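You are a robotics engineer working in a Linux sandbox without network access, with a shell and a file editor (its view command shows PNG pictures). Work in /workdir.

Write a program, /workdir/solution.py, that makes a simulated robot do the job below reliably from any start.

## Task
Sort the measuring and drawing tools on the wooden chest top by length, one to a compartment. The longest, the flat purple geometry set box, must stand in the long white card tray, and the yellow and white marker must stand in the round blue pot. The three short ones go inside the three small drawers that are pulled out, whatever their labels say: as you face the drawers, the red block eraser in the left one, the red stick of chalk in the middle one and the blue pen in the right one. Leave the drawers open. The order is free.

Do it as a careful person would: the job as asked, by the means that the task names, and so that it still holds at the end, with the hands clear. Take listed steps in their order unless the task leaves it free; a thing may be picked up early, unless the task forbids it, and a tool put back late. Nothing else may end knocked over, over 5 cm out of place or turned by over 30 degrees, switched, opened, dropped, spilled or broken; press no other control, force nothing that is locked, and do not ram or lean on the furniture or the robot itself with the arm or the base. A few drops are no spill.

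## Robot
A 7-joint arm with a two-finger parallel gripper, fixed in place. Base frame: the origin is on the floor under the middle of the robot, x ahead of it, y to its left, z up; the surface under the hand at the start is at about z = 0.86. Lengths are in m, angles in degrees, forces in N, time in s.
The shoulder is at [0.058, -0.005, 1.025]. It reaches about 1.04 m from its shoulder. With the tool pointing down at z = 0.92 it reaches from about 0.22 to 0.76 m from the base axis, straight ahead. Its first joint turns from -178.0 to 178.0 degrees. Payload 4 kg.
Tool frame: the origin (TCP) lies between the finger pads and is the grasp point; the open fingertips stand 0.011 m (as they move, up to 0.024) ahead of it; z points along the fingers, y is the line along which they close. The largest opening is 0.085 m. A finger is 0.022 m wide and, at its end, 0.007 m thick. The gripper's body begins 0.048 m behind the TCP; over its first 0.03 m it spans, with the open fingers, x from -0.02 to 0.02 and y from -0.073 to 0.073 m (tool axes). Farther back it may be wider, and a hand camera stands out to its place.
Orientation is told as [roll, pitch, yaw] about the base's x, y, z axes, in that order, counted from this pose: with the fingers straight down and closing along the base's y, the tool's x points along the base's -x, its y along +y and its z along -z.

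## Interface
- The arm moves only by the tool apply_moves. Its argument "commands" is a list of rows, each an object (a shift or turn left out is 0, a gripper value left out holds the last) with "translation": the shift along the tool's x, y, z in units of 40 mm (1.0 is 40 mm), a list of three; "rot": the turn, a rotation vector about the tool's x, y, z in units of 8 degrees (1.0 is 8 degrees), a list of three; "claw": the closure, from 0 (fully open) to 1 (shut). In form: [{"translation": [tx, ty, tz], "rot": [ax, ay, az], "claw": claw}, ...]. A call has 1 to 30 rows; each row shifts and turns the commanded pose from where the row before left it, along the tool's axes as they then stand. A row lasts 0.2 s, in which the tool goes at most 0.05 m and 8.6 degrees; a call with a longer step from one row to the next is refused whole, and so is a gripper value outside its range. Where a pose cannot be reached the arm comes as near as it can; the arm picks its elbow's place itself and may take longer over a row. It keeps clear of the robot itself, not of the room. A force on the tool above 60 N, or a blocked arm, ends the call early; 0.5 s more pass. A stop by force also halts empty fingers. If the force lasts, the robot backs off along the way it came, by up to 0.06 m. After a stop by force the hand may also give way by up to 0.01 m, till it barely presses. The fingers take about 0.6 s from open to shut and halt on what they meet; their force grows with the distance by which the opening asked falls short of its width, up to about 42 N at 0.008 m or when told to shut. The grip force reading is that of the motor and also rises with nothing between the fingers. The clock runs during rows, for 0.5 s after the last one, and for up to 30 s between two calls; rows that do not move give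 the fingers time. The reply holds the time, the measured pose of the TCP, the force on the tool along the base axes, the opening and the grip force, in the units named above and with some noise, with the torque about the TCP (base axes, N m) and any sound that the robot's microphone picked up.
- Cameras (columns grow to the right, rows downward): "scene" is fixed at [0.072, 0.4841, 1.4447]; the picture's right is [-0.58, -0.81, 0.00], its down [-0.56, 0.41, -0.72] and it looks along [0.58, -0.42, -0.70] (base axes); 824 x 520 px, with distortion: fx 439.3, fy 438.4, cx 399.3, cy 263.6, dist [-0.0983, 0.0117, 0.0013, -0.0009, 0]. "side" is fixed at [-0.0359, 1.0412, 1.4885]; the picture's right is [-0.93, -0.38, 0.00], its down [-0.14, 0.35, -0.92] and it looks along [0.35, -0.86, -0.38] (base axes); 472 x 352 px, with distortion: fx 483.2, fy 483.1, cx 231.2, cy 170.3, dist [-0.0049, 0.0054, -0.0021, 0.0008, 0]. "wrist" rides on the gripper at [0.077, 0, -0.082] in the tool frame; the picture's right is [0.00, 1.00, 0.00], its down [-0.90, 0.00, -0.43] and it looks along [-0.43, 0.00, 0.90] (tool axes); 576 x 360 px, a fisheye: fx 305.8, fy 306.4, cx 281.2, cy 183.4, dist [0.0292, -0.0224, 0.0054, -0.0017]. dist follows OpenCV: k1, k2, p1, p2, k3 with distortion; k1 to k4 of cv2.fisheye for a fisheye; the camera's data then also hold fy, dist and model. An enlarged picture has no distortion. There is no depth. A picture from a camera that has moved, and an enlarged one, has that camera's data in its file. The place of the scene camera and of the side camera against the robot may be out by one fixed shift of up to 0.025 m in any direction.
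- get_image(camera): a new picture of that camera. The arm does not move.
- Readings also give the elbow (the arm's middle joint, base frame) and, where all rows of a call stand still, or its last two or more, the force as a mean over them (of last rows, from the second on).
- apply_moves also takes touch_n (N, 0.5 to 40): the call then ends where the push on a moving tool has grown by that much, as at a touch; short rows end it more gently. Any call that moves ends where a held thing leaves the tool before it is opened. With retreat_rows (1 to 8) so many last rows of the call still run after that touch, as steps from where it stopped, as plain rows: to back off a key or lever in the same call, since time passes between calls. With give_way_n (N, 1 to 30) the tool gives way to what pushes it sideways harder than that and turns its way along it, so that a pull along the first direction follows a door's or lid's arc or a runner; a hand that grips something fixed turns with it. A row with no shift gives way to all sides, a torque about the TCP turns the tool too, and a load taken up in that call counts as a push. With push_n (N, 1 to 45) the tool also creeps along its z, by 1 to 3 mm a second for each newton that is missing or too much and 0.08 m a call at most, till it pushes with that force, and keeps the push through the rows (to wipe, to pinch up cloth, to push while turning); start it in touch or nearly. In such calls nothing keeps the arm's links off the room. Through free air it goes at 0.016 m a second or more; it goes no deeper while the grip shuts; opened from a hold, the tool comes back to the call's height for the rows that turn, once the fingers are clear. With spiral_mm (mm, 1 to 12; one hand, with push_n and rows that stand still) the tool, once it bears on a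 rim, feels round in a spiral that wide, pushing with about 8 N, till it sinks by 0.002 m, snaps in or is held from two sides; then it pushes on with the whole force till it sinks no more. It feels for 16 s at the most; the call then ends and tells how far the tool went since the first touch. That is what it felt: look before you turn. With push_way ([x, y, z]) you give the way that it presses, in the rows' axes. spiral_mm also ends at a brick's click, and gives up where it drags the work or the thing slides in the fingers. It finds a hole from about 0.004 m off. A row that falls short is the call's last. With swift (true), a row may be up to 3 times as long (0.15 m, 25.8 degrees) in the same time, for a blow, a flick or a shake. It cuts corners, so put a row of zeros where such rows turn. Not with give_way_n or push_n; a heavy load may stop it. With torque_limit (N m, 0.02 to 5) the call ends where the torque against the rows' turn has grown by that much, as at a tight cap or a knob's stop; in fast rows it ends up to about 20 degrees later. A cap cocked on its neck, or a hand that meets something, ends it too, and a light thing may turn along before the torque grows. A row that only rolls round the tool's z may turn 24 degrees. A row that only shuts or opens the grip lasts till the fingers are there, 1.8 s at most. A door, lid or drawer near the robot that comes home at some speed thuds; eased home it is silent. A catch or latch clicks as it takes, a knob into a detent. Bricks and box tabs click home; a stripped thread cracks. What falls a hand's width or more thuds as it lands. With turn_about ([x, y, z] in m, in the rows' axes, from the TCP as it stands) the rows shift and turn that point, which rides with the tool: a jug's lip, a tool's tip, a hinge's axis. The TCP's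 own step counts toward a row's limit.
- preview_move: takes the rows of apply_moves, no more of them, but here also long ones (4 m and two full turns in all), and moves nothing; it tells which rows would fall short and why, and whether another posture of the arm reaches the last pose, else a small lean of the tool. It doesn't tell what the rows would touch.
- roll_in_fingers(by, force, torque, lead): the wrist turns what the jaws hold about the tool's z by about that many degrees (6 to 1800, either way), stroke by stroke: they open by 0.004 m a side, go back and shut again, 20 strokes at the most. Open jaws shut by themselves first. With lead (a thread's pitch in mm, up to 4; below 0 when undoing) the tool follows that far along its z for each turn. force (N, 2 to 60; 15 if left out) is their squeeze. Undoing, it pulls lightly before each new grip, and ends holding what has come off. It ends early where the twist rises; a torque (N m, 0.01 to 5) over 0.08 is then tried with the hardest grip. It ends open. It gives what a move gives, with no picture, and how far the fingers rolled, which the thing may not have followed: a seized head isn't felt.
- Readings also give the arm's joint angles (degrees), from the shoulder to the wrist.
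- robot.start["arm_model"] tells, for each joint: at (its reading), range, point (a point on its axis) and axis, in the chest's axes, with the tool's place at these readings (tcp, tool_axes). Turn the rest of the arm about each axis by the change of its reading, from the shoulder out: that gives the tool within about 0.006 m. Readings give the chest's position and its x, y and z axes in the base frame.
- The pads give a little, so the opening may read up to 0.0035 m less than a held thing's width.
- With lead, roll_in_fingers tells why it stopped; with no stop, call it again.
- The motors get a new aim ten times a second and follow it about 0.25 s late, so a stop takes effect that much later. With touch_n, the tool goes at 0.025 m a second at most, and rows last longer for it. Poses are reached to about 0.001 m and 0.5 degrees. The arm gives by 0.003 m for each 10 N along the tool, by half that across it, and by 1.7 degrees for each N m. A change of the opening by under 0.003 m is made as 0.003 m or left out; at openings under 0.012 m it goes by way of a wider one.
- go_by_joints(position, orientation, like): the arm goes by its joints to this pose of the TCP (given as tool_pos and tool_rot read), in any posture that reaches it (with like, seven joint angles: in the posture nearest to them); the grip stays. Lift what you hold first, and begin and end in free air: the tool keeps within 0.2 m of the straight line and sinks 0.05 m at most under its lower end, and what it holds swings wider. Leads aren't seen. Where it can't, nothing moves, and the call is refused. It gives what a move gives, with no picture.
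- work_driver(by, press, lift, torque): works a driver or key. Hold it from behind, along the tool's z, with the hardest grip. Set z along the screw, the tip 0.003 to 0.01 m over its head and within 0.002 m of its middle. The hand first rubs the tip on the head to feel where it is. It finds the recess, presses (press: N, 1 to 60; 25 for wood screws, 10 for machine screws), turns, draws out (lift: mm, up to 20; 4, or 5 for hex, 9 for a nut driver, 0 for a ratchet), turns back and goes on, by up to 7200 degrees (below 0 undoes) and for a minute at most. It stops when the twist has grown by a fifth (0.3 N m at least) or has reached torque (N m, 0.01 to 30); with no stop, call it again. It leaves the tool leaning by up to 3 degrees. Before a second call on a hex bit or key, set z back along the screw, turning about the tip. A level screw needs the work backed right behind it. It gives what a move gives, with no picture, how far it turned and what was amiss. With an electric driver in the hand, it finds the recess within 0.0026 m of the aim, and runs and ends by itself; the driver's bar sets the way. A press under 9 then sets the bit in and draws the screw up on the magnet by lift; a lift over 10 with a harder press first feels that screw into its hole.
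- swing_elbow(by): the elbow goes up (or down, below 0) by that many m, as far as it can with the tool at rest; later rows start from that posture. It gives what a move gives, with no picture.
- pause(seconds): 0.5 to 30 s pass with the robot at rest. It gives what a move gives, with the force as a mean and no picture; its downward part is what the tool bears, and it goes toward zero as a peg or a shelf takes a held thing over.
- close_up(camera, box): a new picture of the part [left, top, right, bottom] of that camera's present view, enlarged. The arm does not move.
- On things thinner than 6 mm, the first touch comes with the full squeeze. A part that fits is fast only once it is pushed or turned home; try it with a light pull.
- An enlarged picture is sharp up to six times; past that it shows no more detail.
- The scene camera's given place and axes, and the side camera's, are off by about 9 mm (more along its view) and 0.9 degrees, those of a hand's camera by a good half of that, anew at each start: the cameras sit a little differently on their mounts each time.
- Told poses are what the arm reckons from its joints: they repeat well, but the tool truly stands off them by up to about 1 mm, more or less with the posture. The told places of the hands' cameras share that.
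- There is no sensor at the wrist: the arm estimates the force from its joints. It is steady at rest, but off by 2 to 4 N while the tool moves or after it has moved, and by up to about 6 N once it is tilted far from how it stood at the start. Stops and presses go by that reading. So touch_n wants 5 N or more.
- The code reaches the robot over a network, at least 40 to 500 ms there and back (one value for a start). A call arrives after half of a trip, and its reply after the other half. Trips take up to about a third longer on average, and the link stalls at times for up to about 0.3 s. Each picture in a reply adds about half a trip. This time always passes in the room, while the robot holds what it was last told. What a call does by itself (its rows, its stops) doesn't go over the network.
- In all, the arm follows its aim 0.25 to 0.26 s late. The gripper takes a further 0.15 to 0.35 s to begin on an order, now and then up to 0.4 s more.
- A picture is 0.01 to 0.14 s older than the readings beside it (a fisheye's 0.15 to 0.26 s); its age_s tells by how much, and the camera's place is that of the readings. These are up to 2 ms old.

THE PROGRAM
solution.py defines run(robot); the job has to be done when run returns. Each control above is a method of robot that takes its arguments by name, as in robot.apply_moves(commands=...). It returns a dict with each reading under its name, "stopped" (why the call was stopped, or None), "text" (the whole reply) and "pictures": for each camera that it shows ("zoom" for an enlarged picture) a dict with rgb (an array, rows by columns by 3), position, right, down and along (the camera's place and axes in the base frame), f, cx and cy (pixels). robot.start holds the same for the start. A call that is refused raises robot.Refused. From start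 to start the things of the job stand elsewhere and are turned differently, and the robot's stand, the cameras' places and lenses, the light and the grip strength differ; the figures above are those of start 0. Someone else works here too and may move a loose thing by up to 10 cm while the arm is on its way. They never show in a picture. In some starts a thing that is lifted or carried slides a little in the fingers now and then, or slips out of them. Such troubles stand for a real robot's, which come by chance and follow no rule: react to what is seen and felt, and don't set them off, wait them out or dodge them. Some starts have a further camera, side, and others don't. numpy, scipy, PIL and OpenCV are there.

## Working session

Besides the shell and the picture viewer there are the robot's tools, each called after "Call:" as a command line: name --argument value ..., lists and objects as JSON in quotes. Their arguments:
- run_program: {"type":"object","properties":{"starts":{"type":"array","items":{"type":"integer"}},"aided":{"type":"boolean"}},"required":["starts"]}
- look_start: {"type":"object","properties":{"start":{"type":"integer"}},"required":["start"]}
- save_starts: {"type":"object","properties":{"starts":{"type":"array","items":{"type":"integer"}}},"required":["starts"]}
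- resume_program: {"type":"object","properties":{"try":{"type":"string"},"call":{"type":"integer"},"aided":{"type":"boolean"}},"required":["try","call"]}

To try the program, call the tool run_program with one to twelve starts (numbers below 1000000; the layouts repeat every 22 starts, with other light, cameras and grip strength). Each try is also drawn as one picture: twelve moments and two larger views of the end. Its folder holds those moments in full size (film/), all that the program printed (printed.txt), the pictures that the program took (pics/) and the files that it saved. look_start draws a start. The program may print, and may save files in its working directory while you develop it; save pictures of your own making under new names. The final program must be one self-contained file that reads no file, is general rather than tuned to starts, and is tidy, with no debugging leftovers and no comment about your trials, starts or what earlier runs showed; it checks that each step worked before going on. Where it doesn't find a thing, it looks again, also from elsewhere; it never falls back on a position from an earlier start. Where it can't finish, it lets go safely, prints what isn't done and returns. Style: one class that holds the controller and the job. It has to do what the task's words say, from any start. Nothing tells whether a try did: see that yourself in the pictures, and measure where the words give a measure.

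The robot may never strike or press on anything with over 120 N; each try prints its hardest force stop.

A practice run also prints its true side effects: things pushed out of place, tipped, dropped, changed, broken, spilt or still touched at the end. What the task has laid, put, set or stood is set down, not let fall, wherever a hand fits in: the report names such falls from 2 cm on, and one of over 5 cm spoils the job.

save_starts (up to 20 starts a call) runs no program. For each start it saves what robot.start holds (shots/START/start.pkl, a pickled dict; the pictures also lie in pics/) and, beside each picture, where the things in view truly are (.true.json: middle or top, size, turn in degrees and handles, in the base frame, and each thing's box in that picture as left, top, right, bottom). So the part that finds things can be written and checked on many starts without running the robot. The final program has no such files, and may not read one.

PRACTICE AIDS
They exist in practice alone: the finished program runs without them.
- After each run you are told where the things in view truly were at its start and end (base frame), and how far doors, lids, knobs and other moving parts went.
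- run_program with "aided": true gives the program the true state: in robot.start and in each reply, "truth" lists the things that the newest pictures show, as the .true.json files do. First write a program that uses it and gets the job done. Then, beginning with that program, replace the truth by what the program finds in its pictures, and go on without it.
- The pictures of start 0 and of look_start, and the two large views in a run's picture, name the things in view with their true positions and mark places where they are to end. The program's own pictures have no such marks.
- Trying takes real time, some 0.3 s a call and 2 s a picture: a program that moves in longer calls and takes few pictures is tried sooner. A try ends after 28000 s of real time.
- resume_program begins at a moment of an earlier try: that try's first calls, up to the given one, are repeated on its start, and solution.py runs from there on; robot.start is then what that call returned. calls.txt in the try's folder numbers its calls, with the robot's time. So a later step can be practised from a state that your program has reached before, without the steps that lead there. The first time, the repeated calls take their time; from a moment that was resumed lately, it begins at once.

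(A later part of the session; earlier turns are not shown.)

Call:
run_program --starts '[311,312,313,314,315,316,317,318,319,320,321]'

```text
start 311: the program ran to its end; ended at 794 s after 314 calls; force stops 0; side effects: none; picture: runs/039_start311/film.png
truly, at the start (base frame, m): geometry set middle [0.587, -0.049, 0.872], turned 45.0 degrees; display tray middle [0.698, 0.081, 0.895], turned 156.0 degrees; red chalk middle [0.465, 0.177, 0.865], turned 143.0 degrees; red pompom drawer top [0.509, 0.392, 0.871], turned -45.0 degrees; red eraser middle [0.437, 0.27, 0.865], turned 97.0 degrees; red eraser drawer top [0.42, 0.48, 0.871], turned -45.0 degrees; marker middle [0.29, 0.331, 0.866], turned -134.0 degrees; blue pen pot middle [0.19, 0.505, 0.91], turned 54.0 degrees; blue pen middle [0.383, 0.141, 0.864], turned 53.0 degrees; red chalk drawer top [0.597, 0.303, 0.871], turned -45.0 degrees; green thread reel middle [0.106, 0.601, 0.878], turned -45.0 degrees; pink peg drawer middle [0.401, 0.638, 1.188], slid to 0.0 (shut 0.0, open 0.12); yellow peg drawer middle [0.401, 0.638, 1.113], slid to 0.0 (shut 0.0, open 0.12); white peg drawer middle [0.401, 0.638, 1.263], slid to 0.0 (shut 0.0, open 0.12); pink bell drawer middle [0.312, 0.726, 1.188], slid to 0.0 (shut 0.0, open 0.12); pink eraser drawer middle [0.489, 0.549, 1.188], slid to 0.0 (shut 0.0, open 0.12)
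truly, at the end (base frame, m): geometry set middle [0.699, 0.081, 0.964], turned -24.0 degrees; display tray middle [0.699, 0.081, 0.895], turned 156.0 degrees; red chalk middle [0.489, 0.374, 0.876], turned 134.0 degrees; red pompom drawer top [0.509, 0.392, 0.871], turned -45.0 degrees; red eraser middle [0.394, 0.454, 0.877], turned 135.0 degrees; red eraser drawer top [0.42, 0.48, 0.871], turned -45.0 degrees; marker middle [0.186, 0.526, 0.937], turned -3.0 degrees; blue pen pot middle [0.19, 0.505, 0.91], turned 54.0 degrees; blue pen middle [0.583, 0.306, 0.876], turned 158.0 degrees; red chalk drawer top [0.597, 0.304, 0.871], turned -45.0 degrees; pink eraser drawer middle [0.489, 0.549, 1.188], slid to 0.0 (shut 0.0, open 0.12); white eraser drawer middle [0.489, 0.549, 1.263], slid to 0.0 (shut 0.0, open 0.12); pink pompom drawer middle [0.578, 0.461, 1.188], slid to 0.0 (shut 0.0, open 0.12); yellow eraser drawer middle [0.489, 0.549, 1.113], slid to 0.0 (shut 0.0, open 0.12); white pompom drawer middle [0.578, 0.461, 1.263], slid to 0.0 (shut 0.0, open 0.12); yellow pompom drawer middle [0.578, 0.461, 1.113], slid to 0.0 (shut 0.0, open 0.12)
truly, parts that move: pink peg drawer slides from 0 (shut) to 120 (open) mm: 0 at the start, 0 to 0 on the way, 0 at the end; yellow peg drawer slides from 0 (shut) to 120 (open) mm: 0 at the start, 0 to 0 on the way, 0 at the end; white peg drawer slides from 0 (shut) to 120 (open) mm: 0 at the start, 0 to 0 on the way, 0 at the end; pink bell drawer slides from 0 (shut) to 120 (open) mm: 0 at the start, 0 to 0 on the way, 0 at the end; pink eraser drawer slides from 0 (shut) to 120 (open) mm: 0 at the start, 0 to 0 on the way, 0 at the end; red pompom drawer slides from 0 (shut) to 120 (open) mm: 120 at the start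, 119.9 to 120 on the way, 119.9 at the end; red chalk drawer slides from 0 (shut) to 120 (open) mm: 120 at the start, 120 to 120 on the way, 120 at the end; yellow pompom drawer slides from 0 (shut) to 120 (open) mm: 0 at the start, 0 to 0 on the way, 0 at the end
Trying again: the eraser slipped out of the fingers.
Trying again: the pen slipped out of the fingers.

start 312: the program ran to its end; ended at 679 s after 303 calls; force stops 0; side effects: none; picture: runs/039_start312/film.png
truly, at the start (base frame, m): geometry set middle [0.622, -0.014, 0.872], turned 45.0 degrees; display tray middle [0.82, 0.027, 0.895], turned 119.0 degrees; red chalk middle [0.464, 0.24, 0.865], turned -152.0 degrees; red pompom drawer top [0.544, 0.427, 0.871], turned -45.0 degrees; red eraser middle [0.416, 0.368, 0.865], turned 78.0 degrees; marker middle [0.171, 0.498, 0.866], turned 47.0 degrees; blue pen pot middle [0.26, 0.374, 0.91], turned -179.0 degrees; blue pen middle [0.359, 0.21, 0.864], turned 48.0 degrees; red chalk drawer top [0.632, 0.339, 0.871], turned -45.0 degrees; red eraser drawer middle [0.44, 0.5, 0.888], slid to 0.12 (shut 0.0, open 0.12); pink eraser drawer middle [0.525, 0.585, 1.188], slid to 0.0 (shut 0.0, open 0.12); yellow eraser drawer middle [0.525, 0.585, 1.113], slid to 0.0 (shut 0.0, open 0.12); white eraser drawer middle [0.525, 0.585, 1.263], slid to 0.0 (shut 0.0, open 0.12); red pompom drawer middle [0.528, 0.411, 0.888], slid to 0.12 (shut 0.0, open 0.12); pink peg drawer middle [0.436, 0.673, 1.188], slid to 0.0 (shut 0.0, open 0.12); pink pompom drawer middle [0.613, 0.496, 1.188], slid to 0.0 (shut 0.0, open 0.12)
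truly, at the end (base frame, m): geometry set middle [0.821, 0.028, 0.964], turned -36.0 degrees; display tray middle [0.82, 0.027, 0.895], turned 119.0 degrees; red chalk middle [0.525, 0.408, 0.876], turned -45.0 degrees; red pompom drawer top [0.544, 0.427, 0.871], turned -45.0 degrees; red eraser middle [0.43, 0.49, 0.877], turned -45.0 degrees; red eraser drawer top [0.456, 0.516, 0.871], turned -45.0 degrees; marker middle [0.242, 0.383, 0.937], turned 75.0 degrees; blue pen pot middle [0.259, 0.374, 0.91], turned -179.0 degrees; blue pen middle [0.621, 0.342, 0.876], turned -21.0 degrees; red chalk drawer top [0.632, 0.339, 0.871], turned -45.0 degrees; pink eraser drawer middle [0.525, 0.585, 1.188], slid to 0.0 (shut 0.0, open 0.12); white eraser drawer middle [0.525, 0.585, 1.263], slid to 0.0 (shut 0.0, open 0.12); pink pompom drawer middle [0.613, 0.496, 1.188], slid to 0.0 (shut 0.0, open 0.12); yellow eraser drawer middle [0.525, 0.585, 1.113], slid to 0.0 (shut 0.0, open 0.12); white pompom drawer middle [0.613, 0.496, 1.263], slid to 0.0 (shut 0.0, open 0.12); yellow pompom drawer middle [0.613, 0.496, 1.113], slid to 0.0 (shut 0.0, open 0.12)
truly, parts that move: red eraser drawer slides from 0 (shut) to 120 (open) mm: 120 at the start, 120 to 120 on the way, 120 at the end; pink eraser drawer slides from 0 (shut) to 120 (open) mm: 0 at the start, 0 to 0 on the way, 0 at the end; yellow eraser drawer slides from 0 (shut) to 120 (open) mm: 0 at the start, 0 to 0 on the way, 0 at the end; white eraser drawer slides from 0 (shut) to 120 (open) mm: 0 at the start, 0 to 0 on the way, 0 at the end; red pompom drawer slides from 0 (shut) to 120 (open) mm: 120 at the start, 120 to 120 on the way, 120 at the end; pink peg drawer slides from 0 (shut) to 120 (open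) mm: 0 at the start, 0 to 0 on the way, 0 at the end; pink pompom drawer slides from 0 (shut) to 120 (open) mm: 0 at the start, 0 to 0 on the way, 0 at the end; yellow pompom drawer slides from 0 (shut) to 120 (open) mm: 0 at the start, 0 to 0 on the way, 0 at the end

start 313: the program ran to its end; ended at 658 s after 272 calls; force stops 0; side effects: none; picture: runs/039_start313/film.png
truly, at the start (base frame, m): geometry set middle [0.587, -0.049, 0.872], turned 45.0 degrees; display tray middle [0.699, 0.108, 0.895], turned -50.0 degrees; red chalk middle [0.448, 0.178, 0.865], turned 44.0 degrees; red pompom drawer top [0.508, 0.392, 0.871], turned -45.0 degrees; red eraser middle [0.329, 0.343, 0.865], turned 32.0 degrees; red eraser drawer top [0.42, 0.48, 0.871], turned -45.0 degrees; marker middle [0.206, 0.385, 0.866], turned 31.0 degrees; blue pen pot middle [0.165, 0.56, 0.91], turned -52.0 degrees; blue pen middle [0.313, 0.245, 0.864], turned 28.0 degrees; red chalk drawer top [0.597, 0.304, 0.871], turned -45.0 degrees; red eraser drawer middle [0.404, 0.465, 0.888], slid to 0.12 (shut 0.0, open 0.12); pink peg drawer middle [0.401, 0.638, 1.188], slid to 0.0 (shut 0.0, open 0.12); yellow peg drawer middle [0.401, 0.638, 1.113], slid to 0.0 (shut 0.0, open 0.12); pink eraser drawer middle [0.489, 0.549, 1.188], slid to 0.0 (shut 0.0, open 0.12); yellow eraser drawer middle [0.489, 0.549, 1.113], slid to 0.0 (shut 0.0, open 0.12); green thread reel middle [0.106, 0.601, 0.878], turned -45.0 degrees
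truly, at the end (base frame, m): geometry set middle [0.702, 0.106, 0.964], turned -26.0 degrees; display tray middle [0.7, 0.107, 0.895], turned -50.0 degrees; red chalk middle [0.492, 0.37, 0.876], turned 135.0 degrees; red pompom drawer top [0.508, 0.392, 0.871], turned -45.0 degrees; red eraser middle [0.401, 0.46, 0.877], turned -45.0 degrees; red eraser drawer top [0.42, 0.48, 0.871], turned -45.0 degrees; marker middle [0.166, 0.581, 0.937], turned -159.0 degrees; blue pen pot middle [0.165, 0.56, 0.91], turned -52.0 degrees; blue pen middle [0.586, 0.308, 0.876], turned -22.0 degrees; red chalk drawer top [0.597, 0.304, 0.871], turned -45.0 degrees; pink eraser drawer middle [0.489, 0.549, 1.188], slid to 0.0 (shut 0.0, open 0.12); white eraser drawer middle [0.489, 0.549, 1.263], slid to 0.0 (shut 0.0, open 0.12); pink pompom drawer middle [0.577, 0.461, 1.188], slid to 0.0 (shut 0.0, open 0.12); yellow eraser drawer middle [0.489, 0.549, 1.113], slid to 0.0 (shut 0.0, open 0.12); white pompom drawer middle [0.577, 0.461, 1.263], slid to 0.0 (shut 0.0, open 0.12); yellow pompom drawer middle [0.577, 0.461, 1.113], slid to 0.0 (shut 0.0, open 0.12)
truly, parts that move: red eraser drawer slides from 0 (shut) to 120 (open) mm: 120 at the start, 119.9 to 120 on the way, 119.9 at the end; pink peg drawer slides from 0 (shut) to 120 (open) mm: 0 at the start, 0 to 0 on the way, 0 at the end; yellow peg drawer slides from 0 (shut) to 120 (open) mm: 0 at the start, 0 to 0 on the way, 0 at the end; pink eraser drawer slides from 0 (shut) to 120 (open) mm: 0 at the start, 0 to 0 on the way, 0 at the end; yellow eraser drawer slides from 0 (shut) to 120 (open) mm: 0 at the start, 0 to 0 on the way, 0 at the end; yellow pompom drawer slides from 0 (shut) to 120 (open)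 mm: 0 at the start, 0 to 0 on the way, 0 at the end; pink pompom drawer slides from 0 (shut) to 120 (open) mm: 0 at the start, 0 to 0 on the way, 0 at the end; green eraser drawer slides from 0 (shut) to 120 (open) mm: 0 at the start, 0 to 0 on the way, 0 at the end
Trying again: the marker slipped out of the fingers.

start 314: the program ran to its end; ended at 586 s after 270 calls; force stops 0; side effects: none; picture: runs/039_start314/film.png
truly, at the start (base frame, m): geometry set middle [0.622, -0.014, 0.872], turned 45.0 degrees; display tray middle [0.742, 0.095, 0.895], turned 132.0 degrees; red chalk middle [0.515, 0.225, 0.865], turned 101.0 degrees; red eraser middle [0.363, 0.354, 0.865], turned 161.0 degrees; marker middle [0.116, 0.504, 0.866], turned -163.0 degrees; blue pen pot middle [0.215, 0.407, 0.91], turned -9.0 degrees; blue pen middle [0.394, 0.232, 0.864], turned 59.0 degrees
truly, at the end (base frame, m): geometry set middle [0.744, 0.093, 0.964], turned -37.0 degrees; display tray middle [0.743, 0.095, 0.895], turned 132.0 degrees; red chalk middle [0.523, 0.408, 0.876], turned 134.0 degrees; red pompom drawer top [0.544, 0.428, 0.871], turned -45.0 degrees; red eraser middle [0.435, 0.495, 0.877], turned 135.0 degrees; red eraser drawer top [0.455, 0.516, 0.871], turned -45.0 degrees; marker middle [0.202, 0.409, 0.932], turned 159.0 degrees; blue pen pot middle [0.214, 0.408, 0.91], turned -10.0 degrees; blue pen middle [0.641, 0.33, 0.876], turned 111.0 degrees; red chalk drawer top [0.632, 0.339, 0.871], turned -45.0 degrees; pink eraser drawer middle [0.524, 0.585, 1.188], slid to 0.0 (shut 0.0, open 0.12); white eraser drawer middle [0.524, 0.585, 1.263], slid to 0.0 (shut 0.0, open 0.12); pink pompom drawer middle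 [0.613, 0.496, 1.188], slid to 0.0 (shut 0.0, open 0.12); yellow eraser drawer middle [0.524, 0.585, 1.113], slid to 0.0 (shut 0.0, open 0.12); white pompom drawer middle [0.613, 0.496, 1.263], slid to 0.0 (shut 0.0, open 0.12); yellow pompom drawer middle [0.613, 0.496, 1.113], slid to 0.0 (shut 0.0, open 0.12)
truly, parts that move: pink chalk drawer slides from 0 (shut) to 120 (open) mm: 0 at the start, 0 to 0 on the way, 0 at the end; yellow chalk drawer slides from 0 (shut) to 120 (open) mm: 0 at the start, 0 to 0 on the way, 0 at the end; white chalk drawer slides from 0 (shut) to 120 (open) mm: 0 at the start, 0 to 0 on the way, 0 at the end; pink magnet drawer slides from 0 (shut) to 120 (open) mm: 0 at the start, 0 to 0 on the way, 0 at the end; yellow magnet drawer slides from 0 (shut) to 120 (open) mm: 0 at the start, 0 to 0 on the way, 0 at the end; green chalk drawer slides from 0 (shut) to 120 (open) mm: 0 at the start, 0 to 0 on the way, 0 at the end; pink pompom drawer slides from 0 (shut) to 120 (open) mm: 0 at the start, 0 to 0 on the way, 0 at the end; white magnet drawer slides from 0 (shut) to 120 (open) mm: 0 at the start, 0 to 0 on the way, 0 at the end
Trying again: the eraser is not where it was.
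Trying again: the marker slipped out of the fingers.
Skipping a look: the arm left its route (it found no way there; nothing moved).

start 315: the program ran to its end; ended at 565 s after 249 calls; force stops 0; side effects: none; picture: runs/039_start315/film.png
truly, at the start (base frame, m): geometry set middle [0.587, -0.049, 0.872], turned 45.0 degrees; display tray middle [0.656, 0.137, 0.895], turned -45.0 degrees; red chalk middle [0.437, 0.16, 0.865], turned -11.0 degrees; red pompom drawer top [0.508, 0.392, 0.871], turned -45.0 degrees; red eraser middle [0.358, 0.277, 0.865], turned -28.0 degrees; red eraser drawer top [0.42, 0.48, 0.871], turned -45.0 degrees; marker middle [0.174, 0.533, 0.866], turned -33.0 degrees; blue pen pot middle [0.283, 0.509, 0.91], turned 19.0 degrees; blue pen middle [0.361, 0.149, 0.864], turned 46.0 degrees; red chalk drawer top [0.597, 0.304, 0.871], turned -45.0 degrees; red pompom drawer middle [0.493, 0.376, 0.888], slid to 0.12 (shut 0.0, open 0.12); pink pompom drawer middle [0.577, 0.461, 1.188], slid to 0.0 (shut 0.0, open 0.12); yellow pompom drawer middle [0.577, 0.461, 1.113], slid to 0.0 (shut 0.0, open 0.12); red chalk drawer middle [0.581, 0.288, 0.888], slid to 0.12 (shut 0.0, open 0.12); pink chalk drawer middle [0.666, 0.373, 1.188], slid to 0.0 (shut 0.0, open 0.12); yellow chalk drawer middle [0.666, 0.373, 1.113], slid to 0.0 (shut 0.0, open 0.12)
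truly, at the end (base frame, m): geometry set middle [0.658, 0.137, 0.964], turned -21.0 degrees; display tray middle [0.656, 0.136, 0.895], turned -45.0 degrees; red chalk middle [0.49, 0.373, 0.876], turned -45.0 degrees; red pompom drawer top [0.508, 0.392, 0.871], turned -45.0 degrees; red eraser middle [0.401, 0.46, 0.877], turned -45.0 degrees; red eraser drawer top [0.42, 0.48, 0.871], turned -45.0 degrees; marker middle [0.276, 0.53, 0.937], turned -159.0 degrees; blue pen pot middle [0.283, 0.509, 0.91], turned 19.0 degrees; blue pen middle [0.588, 0.308, 0.876], turned -21.0 degrees; red chalk drawer top [0.597, 0.304, 0.871], turned -45.0 degrees; pink eraser drawer middle [0.489, 0.549, 1.188], slid to 0.0 (shut 0.0, open 0.12); white eraser drawer middle [0.489, 0.549, 1.263], slid to 0.0 (shut 0.0, open 0.12); pink pompom drawer middle [0.577, 0.461, 1.188], slid to 0.0 (shut 0.0, open 0.12); yellow eraser drawer middle [0.489, 0.549, 1.113], slid to 0.0 (shut 0.0, open 0.12); white pompom drawer middle [0.577, 0.461, 1.263], slid to 0.0 (shut 0.0, open 0.12); yellow pompom drawer middle [0.577, 0.461, 1.113], slid to 0.0 (shut 0.0, open 0.12)
truly, parts that move: red pompom drawer slides from 0 (shut) to 120 (open) mm: 120 at the start, 120 to 120 on the way, 120 at the end; pink pompom drawer slides from 0 (shut) to 120 (open) mm: 0 at the start, 0 to 0 on the way, 0 at the end; yellow pompom drawer slides from 0 (shut) to 120 (open) mm: 0 at the start, 0 to 0 on the way, 0 at the end; red chalk drawer slides from 0 (shut) to 120 (open) mm: 120 at the start, 119.7 to 120 on the way, 119.7 at the end; pink chalk drawer slides from 0 (shut) to 120 (open) mm: 0 at the start, 0 to 0 on the way, 0 at the end; yellow chalk drawer slides from 0 (shut) to 120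 (open) mm: 0 at the start, 0 to 0 on the way, 0 at the end; white chalk drawer slides from 0 (shut) to 120 (open) mm: 0 at the start, 0 to 0 on the way, 0 at the end; green chalk drawer slides from 0 (shut) to 120 (open) mm: 0 at the start, 0 to 0 on the way, 0 at the end

start 316: the program ran to its end; ended at 600 s after 251 calls; force stops 0; side effects: none; picture: runs/039_start316/film.png
truly, at the start (base frame, m): geometry set middle [0.622, -0.014, 0.872], turned 45.0 degrees; display tray middle [0.781, 0.089, 0.895], turned -68.0 degrees; red chalk middle [0.464, 0.209, 0.865], turned 23.0 degrees; red pompom drawer top [0.544, 0.427, 0.871], turned -45.0 degrees; red eraser middle [0.426, 0.3, 0.865], turned -42.0 degrees; red eraser drawer top [0.455, 0.516, 0.871], turned -45.0 degrees; marker middle [0.136, 0.476, 0.866], turned -144.0 degrees; blue pen pot middle [0.222, 0.562, 0.91], turned -126.0 degrees; blue pen middle [0.385, 0.193, 0.864], turned 72.0 degrees; red chalk drawer top [0.632, 0.339, 0.871], turned -45.0 degrees
truly, at the end (base frame, m): geometry set middle [0.78, 0.09, 0.964], turned -32.0 degrees; display tray middle [0.781, 0.089, 0.895], turned -68.0 degrees; red chalk middle [0.524, 0.406, 0.876], turned 135.0 degrees; red pompom drawer top [0.544, 0.428, 0.871], turned -45.0 degrees; red eraser middle [0.429, 0.491, 0.877], turned -45.0 degrees; red eraser drawer top [0.455, 0.516, 0.871], turned -45.0 degrees; marker middle [0.223, 0.573, 0.932], turned -137.0 degrees; blue pen pot middle [0.222, 0.562, 0.91], turned -126.0 degrees; blue pen middle [0.619, 0.341, 0.876], turned -20.0 degrees; red chalk drawer top [0.632, 0.339, 0.871], turned -45.0 degrees; pink eraser drawer middle [0.524, 0.585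, 1.188], slid to 0.0 (shut 0.0, open 0.12); white eraser drawer middle [0.524, 0.585, 1.263], slid to 0.0 (shut 0.0, open 0.12); pink pompom drawer middle [0.613, 0.496, 1.188], slid to 0.0 (shut 0.0, open 0.12); yellow eraser drawer middle [0.524, 0.585, 1.113], slid to 0.0 (shut 0.0, open 0.12); white pompom drawer middle [0.613, 0.496, 1.263], slid to 0.0 (shut 0.0, open 0.12); yellow pompom drawer middle [0.613, 0.496, 1.113], slid to 0.0 (shut 0.0, open 0.12)
truly, parts that move: pink pompom drawer slides from 0 (shut) to 120 (open) mm: 0 at the start, 0 to 0 on the way, 0 at the end; yellow pompom drawer slides from 0 (shut) to 120 (open) mm: 0 at the start, 0 to 0 on the way, 0 at the end; white pompom drawer slides from 0 (shut) to 120 (open) mm: 0 at the start, 0 to 0 on the way, 0 at the end; pink eraser drawer slides from 0 (shut) to 120 (open) mm: 0 at the start, 0 to 0 on the way, 0 at the end; yellow eraser drawer slides from 0 (shut) to 120 (open) mm: 0 at the start, 0 to 0 on the way, 0 at the end; white eraser drawer slides from 0 (shut) to 120 (open) mm: 0 at the start, 0 to 0 on the way, 0 at the end; yellow chalk drawer slides from 0 (shut) to 120 (open) mm: 0 at the start, 0 to 0 on the way, 0 at the end; pink chalk drawer slides from 0 (shut) to 120 (open) mm: 0 at the start, 0 to 0 on the way, 0 at the end
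Trying again: the marker slipped out of the fingers.

start 317: the program ran to its end; ended at 716 s after 301 calls; force stops 0; side effects: none; picture: runs/039_start317/film.png
truly, at the start (base frame, m): geometry set middle [0.587, -0.049, 0.872], turned 45.0 degrees; display tray middle [0.747, 0.054, 0.895], turned -30.0 degrees; red chalk middle [0.448, 0.162, 0.865], turned 140.0 degrees; red pompom drawer top [0.508, 0.392, 0.871], turned -45.0 degrees; red eraser middle [0.345, 0.337, 0.865], turned -139.0 degrees; red eraser drawer top [0.42, 0.48, 0.871], turned -45.0 degrees; marker middle [0.269, 0.308, 0.866], turned -165.0 degrees; blue pen pot middle [0.186, 0.563, 0.91], turned 34.0 degrees; blue pen middle [0.357, 0.226, 0.864], turned 132.0 degrees; red chalk drawer top [0.597, 0.304, 0.871], turned -45.0 degrees; pink peg drawer middle [0.401, 0.638, 1.188], slid to 0.0 (shut 0.0, open 0.12); white peg drawer middle [0.401, 0.638, 1.263], slid to 0.0 (shut 0.0, open 0.12); yellow peg drawer middle [0.401, 0.638, 1.113], slid to 0.0 (shut 0.0, open 0.12); pink eraser drawer middle [0.489, 0.549, 1.188], slid to 0.0 (shut 0.0, open 0.12); white eraser drawer middle [0.489, 0.549, 1.263], slid to 0.0 (shut 0.0, open 0.12); yellow eraser drawer middle [0.489, 0.549, 1.113], slid to 0.0 (shut 0.0, open 0.12)
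truly, at the end (base frame, m): geometry set middle [0.748, 0.052, 0.964], turned -30.0 degrees; display tray middle [0.747, 0.054, 0.895], turned -30.0 degrees; red chalk middle [0.492, 0.371, 0.876], turned 135.0 degrees; red pompom drawer top [0.508, 0.392, 0.871], turned -45.0 degrees; red eraser middle [0.396, 0.455, 0.877], turned 135.0 degrees; red eraser drawer top [0.42, 0.481, 0.871], turned -45.0 degrees; marker middle [0.175, 0.581, 0.937], turned 74.0 degrees; blue pen pot middle [0.186, 0.563, 0.91], turned 34.0 degrees; blue pen middle [0.589, 0.314, 0.876], turned 159.0 degrees; red chalk drawer top [0.597, 0.304, 0.871], turned -45.0 degrees; pink eraser drawer middle [0.489, 0.549, 1.188], slid to 0.0 (shut 0.0, open 0.12); white eraser drawer middle [0.489, 0.549, 1.263], slid to 0.0 (shut 0.0, open 0.12); pink pompom drawer middle [0.577, 0.461, 1.188], slid to 0.0 (shut 0.0, open 0.12); yellow eraser drawer middle [0.489, 0.549, 1.113], slid to 0.0 (shut 0.0, open 0.12); white pompom drawer middle [0.577, 0.461, 1.263], slid to 0.0 (shut 0.0, open 0.12); yellow pompom drawer middle [0.577, 0.461, 1.113], slid to 0.0 (shut 0.0, open 0.12)
truly, parts that move: pink peg drawer slides from 0 (shut) to 120 (open) mm: 0 at the start, 0 to 0 on the way, 0 at the end; white peg drawer slides from 0 (shut) to 120 (open) mm: 0 at the start, 0 to 0 on the way, 0 at the end; yellow peg drawer slides from 0 (shut) to 120 (open) mm: 0 at the start, 0 to 0 on the way, 0 at the end; pink eraser drawer slides from 0 (shut) to 120 (open) mm: 0 at the start, 0 to 0 on the way, 0 at the end; white eraser drawer slides from 0 (shut) to 120 (open) mm: 0 at the start, 0 to 0 on the way, 0 at the end; yellow eraser drawer slides from 0 (shut) to 120 (open) mm: 0 at the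 start, 0 to 0 on the way, 0 at the end; pink pompom drawer slides from 0 (shut) to 120 (open) mm: 0 at the start, 0 to 0 on the way, 0 at the end; yellow pompom drawer slides from 0 (shut) to 120 (open) mm: 0 at the start, 0 to 0 on the way, 0 at the end
Trying again: the marker slipped out of the fingers.

start 318: the program ran to its end; ended at 533 s after 241 calls; force stops 0; side effects: none; picture: runs/039_start318/film.png
truly, at the start (base frame, m): geometry set middle [0.38, -0.4, 0.872], turned 0.0 degrees; display tray middle [0.55, -0.403, 0.895], turned 86.0 degrees; red chalk middle [0.412, -0.131, 0.865], turned 133.0 degrees; red pompom drawer top [0.637, -0.033, 0.871], turned -90.0 degrees; red eraser middle [0.438, 0.059, 0.865], turned 135.0 degrees; red eraser drawer top [0.637, 0.092, 0.871], turned -90.0 degrees; marker middle [0.463, 0.162, 0.866], turned 125.0 degrees; blue pen pot middle [0.424, 0.359, 0.91], turned 89.0 degrees; blue pen middle [0.375, -0.048, 0.864], turned -71.0 degrees; red chalk drawer top [0.637, -0.158, 0.871], turned -90.0 degrees; pink pompom drawer middle [0.734, -0.033, 1.188], slid to 0.0 (shut 0.0, open 0.12); pink chalk drawer middle [0.734, -0.158, 1.188], slid to 0.0 (shut 0.0, open 0.12); yellow pompom drawer middle [0.734, -0.033, 1.113], slid to 0.0 (shut 0.0, open 0.12); white pompom drawer middle [0.734, -0.033, 1.263], slid to 0.0 (shut 0.0, open 0.12); yellow chalk drawer middle [0.734, -0.158, 1.113], slid to 0.0 (shut 0.0, open 0.12); white chalk drawer middle [0.734, -0.158, 1.263], slid to 0.0 (shut 0.0, open 0.12)
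truly, at the end (base frame, m): geometry set middle [0.55, -0.405, 0.964], turned -82.0 degrees; display tray middle [0.55, -0.403, 0.895], turned 86.0 degrees; red chalk middle [0.612, -0.034, 0.876], turned -90.0 degrees; red pompom drawer top [0.637, -0.033, 0.871], turned -90.0 degrees; red eraser middle [0.605, 0.091, 0.877], turned -90.0 degrees; red eraser drawer top [0.637, 0.092, 0.871], turned -90.0 degrees; marker middle [0.424, 0.381, 0.938], turned -27.0 degrees; blue pen pot middle [0.424, 0.359, 0.91], turned 89.0 degrees; blue pen middle [0.641, -0.173, 0.876], turned 66.0 degrees; red chalk drawer top [0.637, -0.158, 0.871], turned -90.0 degrees; pink pompom drawer middle [0.734, -0.033, 1.188], slid to 0.0 (shut 0.0, open 0.12); white pompom drawer middle [0.734, -0.033, 1.263], slid to 0.0 (shut 0.0, open 0.12); pink eraser drawer middle [0.734, 0.092, 1.188], slid to 0.0 (shut 0.0, open 0.12); yellow pompom drawer middle [0.734, -0.033, 1.113], slid to 0.0 (shut 0.0, open 0.12); white eraser drawer middle [0.734, 0.092, 1.263], slid to 0.0 (shut 0.0, open 0.12); yellow eraser drawer middle [0.734, 0.092, 1.113], slid to 0.0 (shut 0.0, open 0.12)
truly, parts that move: pink pompom drawer slides from 0 (shut) to 120 (open) mm: 0 at the start, 0 to 0 on the way, 0 at the end; pink chalk drawer slides from 0 (shut) to 120 (open) mm: 0 at the start, 0 to 0 on the way, 0 at the end; yellow pompom drawer slides from 0 (shut) to 120 (open) mm: 0 at the start, 0 to 0 on the way, 0 at the end; white pompom drawer slides from 0 (shut) to 120 (open) mm: 0 at the start, 0 to 0 on the way, 0 at the end; yellow chalk drawer slides from 0 (shut) to 120 (open) mm: 0 at the start, 0 to 0 on the way, 0 at the end; white chalk drawer slides from 0 (shut) to 120 (open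) mm: 0 at the start, 0 to 0 on the way, 0 at the end; yellow magnet drawer slides from 0 (shut) to 120 (open) mm: 0 at the start, 0 to 0 on the way, 0 at the end; pink magnet drawer slides from 0 (shut) to 120 (open) mm: 0 at the start, 0 to 0 on the way, 0 at the end

start 319: the program ran to its end; ended at 528 s after 243 calls; force stops 0; side effects: none; picture: runs/039_start319/film.png
truly, at the start (base frame, m): geometry set middle [0.587, -0.049, 0.872], turned 45.0 degrees; display tray middle [0.738, 0.075, 0.895], turned -40.0 degrees; red chalk middle [0.461, 0.182, 0.865], turned 33.0 degrees; red eraser middle [0.391, 0.312, 0.865], turned -57.0 degrees; marker middle [0.273, 0.328, 0.866], turned 80.0 degrees; blue pen pot middle [0.163, 0.448, 0.91], turned -21.0 degrees; blue pen middle [0.338, 0.174, 0.864], turned 21.0 degrees
truly, at the end (base frame, m): geometry set middle [0.739, 0.074, 0.964], turned -28.0 degrees; display tray middle [0.738, 0.075, 0.895], turned -40.0 degrees; red chalk middle [0.49, 0.369, 0.876], turned 136.0 degrees; red pompom drawer top [0.509, 0.392, 0.871], turned -45.0 degrees; red eraser middle [0.394, 0.453, 0.877], turned -45.0 degrees; red eraser drawer top [0.42, 0.48, 0.871], turned -45.0 degrees; marker middle [0.144, 0.459, 0.938], turned 48.0 degrees; blue pen pot middle [0.163, 0.448, 0.91], turned -21.0 degrees; blue pen middle [0.585, 0.306, 0.876], turned -21.0 degrees; red chalk drawer top [0.597, 0.304, 0.871], turned -45.0 degrees; pink eraser drawer middle [0.489, 0.549, 1.188], slid to 0.0 (shut 0.0, open 0.12); white eraser drawer middle [0.489, 0.549, 1.263], slid to 0.0 (shut 0.0, open 0.12); pink pompom drawer middle [0.578, 0.461, 1.188], slid to 0.0 (shut 0.0, open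 0.12); yellow eraser drawer middle [0.489, 0.549, 1.113], slid to 0.0 (shut 0.0, open 0.12); white pompom drawer middle [0.578, 0.461, 1.263], slid to 0.0 (shut 0.0, open 0.12); yellow pompom drawer middle [0.578, 0.461, 1.113], slid to 0.0 (shut 0.0, open 0.12)
truly, parts that move: yellow chalk drawer slides from 0 (shut) to 120 (open) mm: 0 at the start, 0 to 0 on the way, 0 at the end; pink chalk drawer slides from 0 (shut) to 120 (open) mm: 0 at the start, 0 to 0 on the way, 0 at the end; yellow magnet drawer slides from 0 (shut) to 120 (open) mm: 0 at the start, 0 to 0 on the way, 0 at the end; green chalk drawer slides from 0 (shut) to 120 (open) mm: 0 at the start, 0 to 0 on the way, 0 at the end; pink magnet drawer slides from 0 (shut) to 120 (open) mm: 0 at the start, 0 to 0 on the way, 0 at the end; green magnet drawer slides from 0 (shut) to 120 (open) mm: 0 at the start, 0 to 0 on the way, 0 at the end; white chalk drawer slides from 0 (shut) to 120 (open) mm: 0 at the start, 0 to 0 on the way, 0 at the end; white magnet drawer slides from 0 (shut) to 120 (open) mm: 0 at the start, 0 to 0 on the way, 0 at the end
Skipping a look: there is no clear route for the arm.

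start 320: the program ran to its end; ended at 553 s after 258 calls; force stops 0; side effects: none; picture: runs/039_start320/film.png
truly, at the start (base frame, m): geometry set middle [0.587, 0.021, 0.872], turned 45.0 degrees; display tray middle [0.665, 0.163, 0.895], turned 118.0 degrees; red chalk middle [0.453, 0.236, 0.865], turned -81.0 degrees; red pompom drawer top [0.508, 0.463, 0.871], turned -45.0 degrees; red eraser middle [0.342, 0.388, 0.865], turned 3.0 degrees; red eraser drawer top [0.42, 0.551, 0.871], turned -45.0 degrees; marker middle [0.073, 0.498, 0.866], turned -97.0 degrees; blue pen pot middle [0.178, 0.56, 0.91], turned -56.0 degrees; blue pen middle [0.371, 0.206, 0.864], turned 33.0 degrees; green thread reel middle [0.106, 0.672, 0.878], turned -45.0 degrees; red eraser drawer middle [0.404, 0.535, 0.888], slid to 0.12 (shut 0.0, open 0.12)
truly, at the end (base frame, m): geometry set middle [0.655, 0.181, 0.964], turned 93.0 degrees; display tray middle [0.665, 0.163, 0.895], turned 118.0 degrees; red chalk middle [0.49, 0.443, 0.876], turned -45.0 degrees; red pompom drawer top [0.508, 0.463, 0.871], turned -45.0 degrees; red eraser middle [0.399, 0.529, 0.877], turned -45.0 degrees; red eraser drawer top [0.42, 0.551, 0.871], turned -45.0 degrees; marker middle [0.164, 0.572, 0.937], turned -128.0 degrees; blue pen pot middle [0.178, 0.56, 0.91], turned -56.0 degrees; blue pen middle [0.585, 0.376, 0.876], turned -21.0 degrees; red chalk drawer top [0.597, 0.374, 0.871], turned -45.0 degrees; pink pompom drawer middle [0.577, 0.532, 1.188], slid to 0.0 (shut 0.0, open 0.12); white pompom drawer middle [0.577, 0.532, 1.263], slid to 0.0 (shut 0.0, open 0.12); pink eraser drawer middle [0.489, 0.62, 1.188], slid to 0.0 (shut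 0.0, open 0.12); yellow pompom drawer middle [0.577, 0.532, 1.113], slid to 0.0 (shut 0.0, open 0.12); white eraser drawer middle [0.489, 0.62, 1.263], slid to 0.0 (shut 0.0, open 0.12); yellow eraser drawer middle [0.489, 0.62, 1.113], slid to 0.0 (shut 0.0, open 0.12)
truly, parts that move: red eraser drawer slides from 0 (shut) to 120 (open) mm: 120 at the start, 119.9 to 120 on the way, 119.9 at the end; yellow peg drawer slides from 0 (shut) to 120 (open) mm: 0 at the start, 0 to 0 on the way, 0 at the end; pink peg drawer slides from 0 (shut) to 120 (open) mm: 0 at the start, 0 to 0 on the way, 0 at the end; yellow bell drawer slides from 0 (shut) to 120 (open) mm: 0 at the start, 0 to 0 on the way, 0 at the end; pink bell drawer slides from 0 (shut) to 120 (open) mm: 0 at the start, 0 to 0 on the way, 0 at the end; green peg drawer slides from 0 (shut) to 120 (open) mm: 0 at the start, 0 to 0 on the way, 0 at the end; white peg drawer slides from 0 (shut) to 120 (open) mm: 0 at the start, 0 to 0 on the way, 0 at the end; pink eraser drawer slides from 0 (shut) to 120 (open) mm: 0 at the start, 0 to 0 on the way, 0 at the end
Trying again: the eraser is not where it was.

start 321: the program ran to its end; ended at 559 s after 238 calls; force stops 0; side effects: none; picture: runs/039_start321/film.png
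truly, at the start (base frame, m): geometry set middle [0.552, -0.014, 0.872], turned 45.0 degrees; display tray middle [0.648, 0.128, 0.895], turned 118.0 degrees; red chalk middle [0.393, 0.224, 0.865], turned 50.0 degrees; red pompom drawer top [0.473, 0.427, 0.871], turned -45.0 degrees; red eraser middle [0.317, 0.317, 0.865], turned -68.0 degrees; red eraser drawer top [0.385, 0.516, 0.871], turned -45.0 degrees; marker middle [0.14, 0.454, 0.866], turned 30.0 degrees; blue pen pot middle [0.187, 0.568, 0.91], turned -40.0 degrees; blue pen middle [0.281, 0.209, 0.864], turned 25.0 degrees; red chalk drawer top [0.561, 0.339, 0.871], turned -45.0 degrees; pink peg drawer middle [0.365, 0.673, 1.188], slid to 0.0 (shut 0.0, open 0.12); green thread reel middle [0.07, 0.636, 0.878], turned -45.0 degrees; white peg drawer middle [0.365, 0.673, 1.263], slid to 0.0 (shut 0.0, open 0.12); yellow peg drawer middle [0.365, 0.673, 1.113], slid to 0.0 (shut 0.0, open 0.12); pink eraser drawer middle [0.454, 0.585, 1.188], slid to 0.0 (shut 0.0, open 0.12); white eraser drawer middle [0.454, 0.585, 1.263], slid to 0.0 (shut 0.0, open 0.12)
truly, at the end (base frame, m): geometry set middle [0.639, 0.144, 0.964], turned 93.0 degrees; display tray middle [0.648, 0.128, 0.895], turned 118.0 degrees; red chalk middle [0.454, 0.41, 0.876], turned 134.0 degrees; red pompom drawer top [0.473, 0.427, 0.871], turned -45.0 degrees; red eraser middle [0.368, 0.497, 0.877], turned -45.0 degrees; red eraser drawer top [0.385, 0.516, 0.871], turned -45.0 degrees; marker middle [0.187, 0.581, 0.933], turned 165.0 degrees; blue pen pot middle [0.187, 0.568, 0.91], turned -40.0 degrees; blue pen middle [0.551, 0.34, 0.876], turned -21.0 degrees; red chalk drawer top [0.562, 0.339, 0.871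], turned -45.0 degrees; pink pompom drawer middle [0.542, 0.496, 1.188], slid to 0.0 (shut 0.0, open 0.12); pink eraser drawer middle [0.454, 0.585, 1.188], slid to 0.0 (shut 0.0, open 0.12); white pompom drawer middle [0.542, 0.496, 1.263], slid to 0.0 (shut 0.0, open 0.12); white eraser drawer middle [0.454, 0.585, 1.263], slid to 0.0 (shut 0.0, open 0.12); yellow pompom drawer middle [0.542, 0.496, 1.113], slid to 0.0 (shut 0.0, open 0.12); yellow eraser drawer middle [0.454, 0.585, 1.113], slid to 0.0 (shut 0.0, open 0.12)
truly, parts that move: pink peg drawer slides from 0 (shut) to 120 (open) mm: 0 at the start, 0 to 0 on the way, 0 at the end; white peg drawer slides from 0 (shut) to 120 (open) mm: 0 at the start, 0 to 0 on the way, 0 at the end; yellow peg drawer slides from 0 (shut) to 120 (open) mm: 0 at the start, 0 to 0 on the way, 0 at the end; pink eraser drawer slides from 0 (shut) to 120 (open) mm: 0 at the start, 0 to 0 on the way, 0 at the end; white eraser drawer slides from 0 (shut) to 120 (open) mm: 0 at the start, 0 to 0 on the way, 0 at the end; pink pompom drawer slides from 0 (shut) to 120 (open) mm: 0 at the start, 0 to 0 on the way, 0 at the end; yellow pompom drawer slides from 0 (shut) to 120 (open) mm: 0 at the start, 0 to 0 on the way, 0 at the end; red pompom drawer slides from 0 (shut) to 120 (open) mm: 120 at the start, 120 to 120 on the way, 120 at the end
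```

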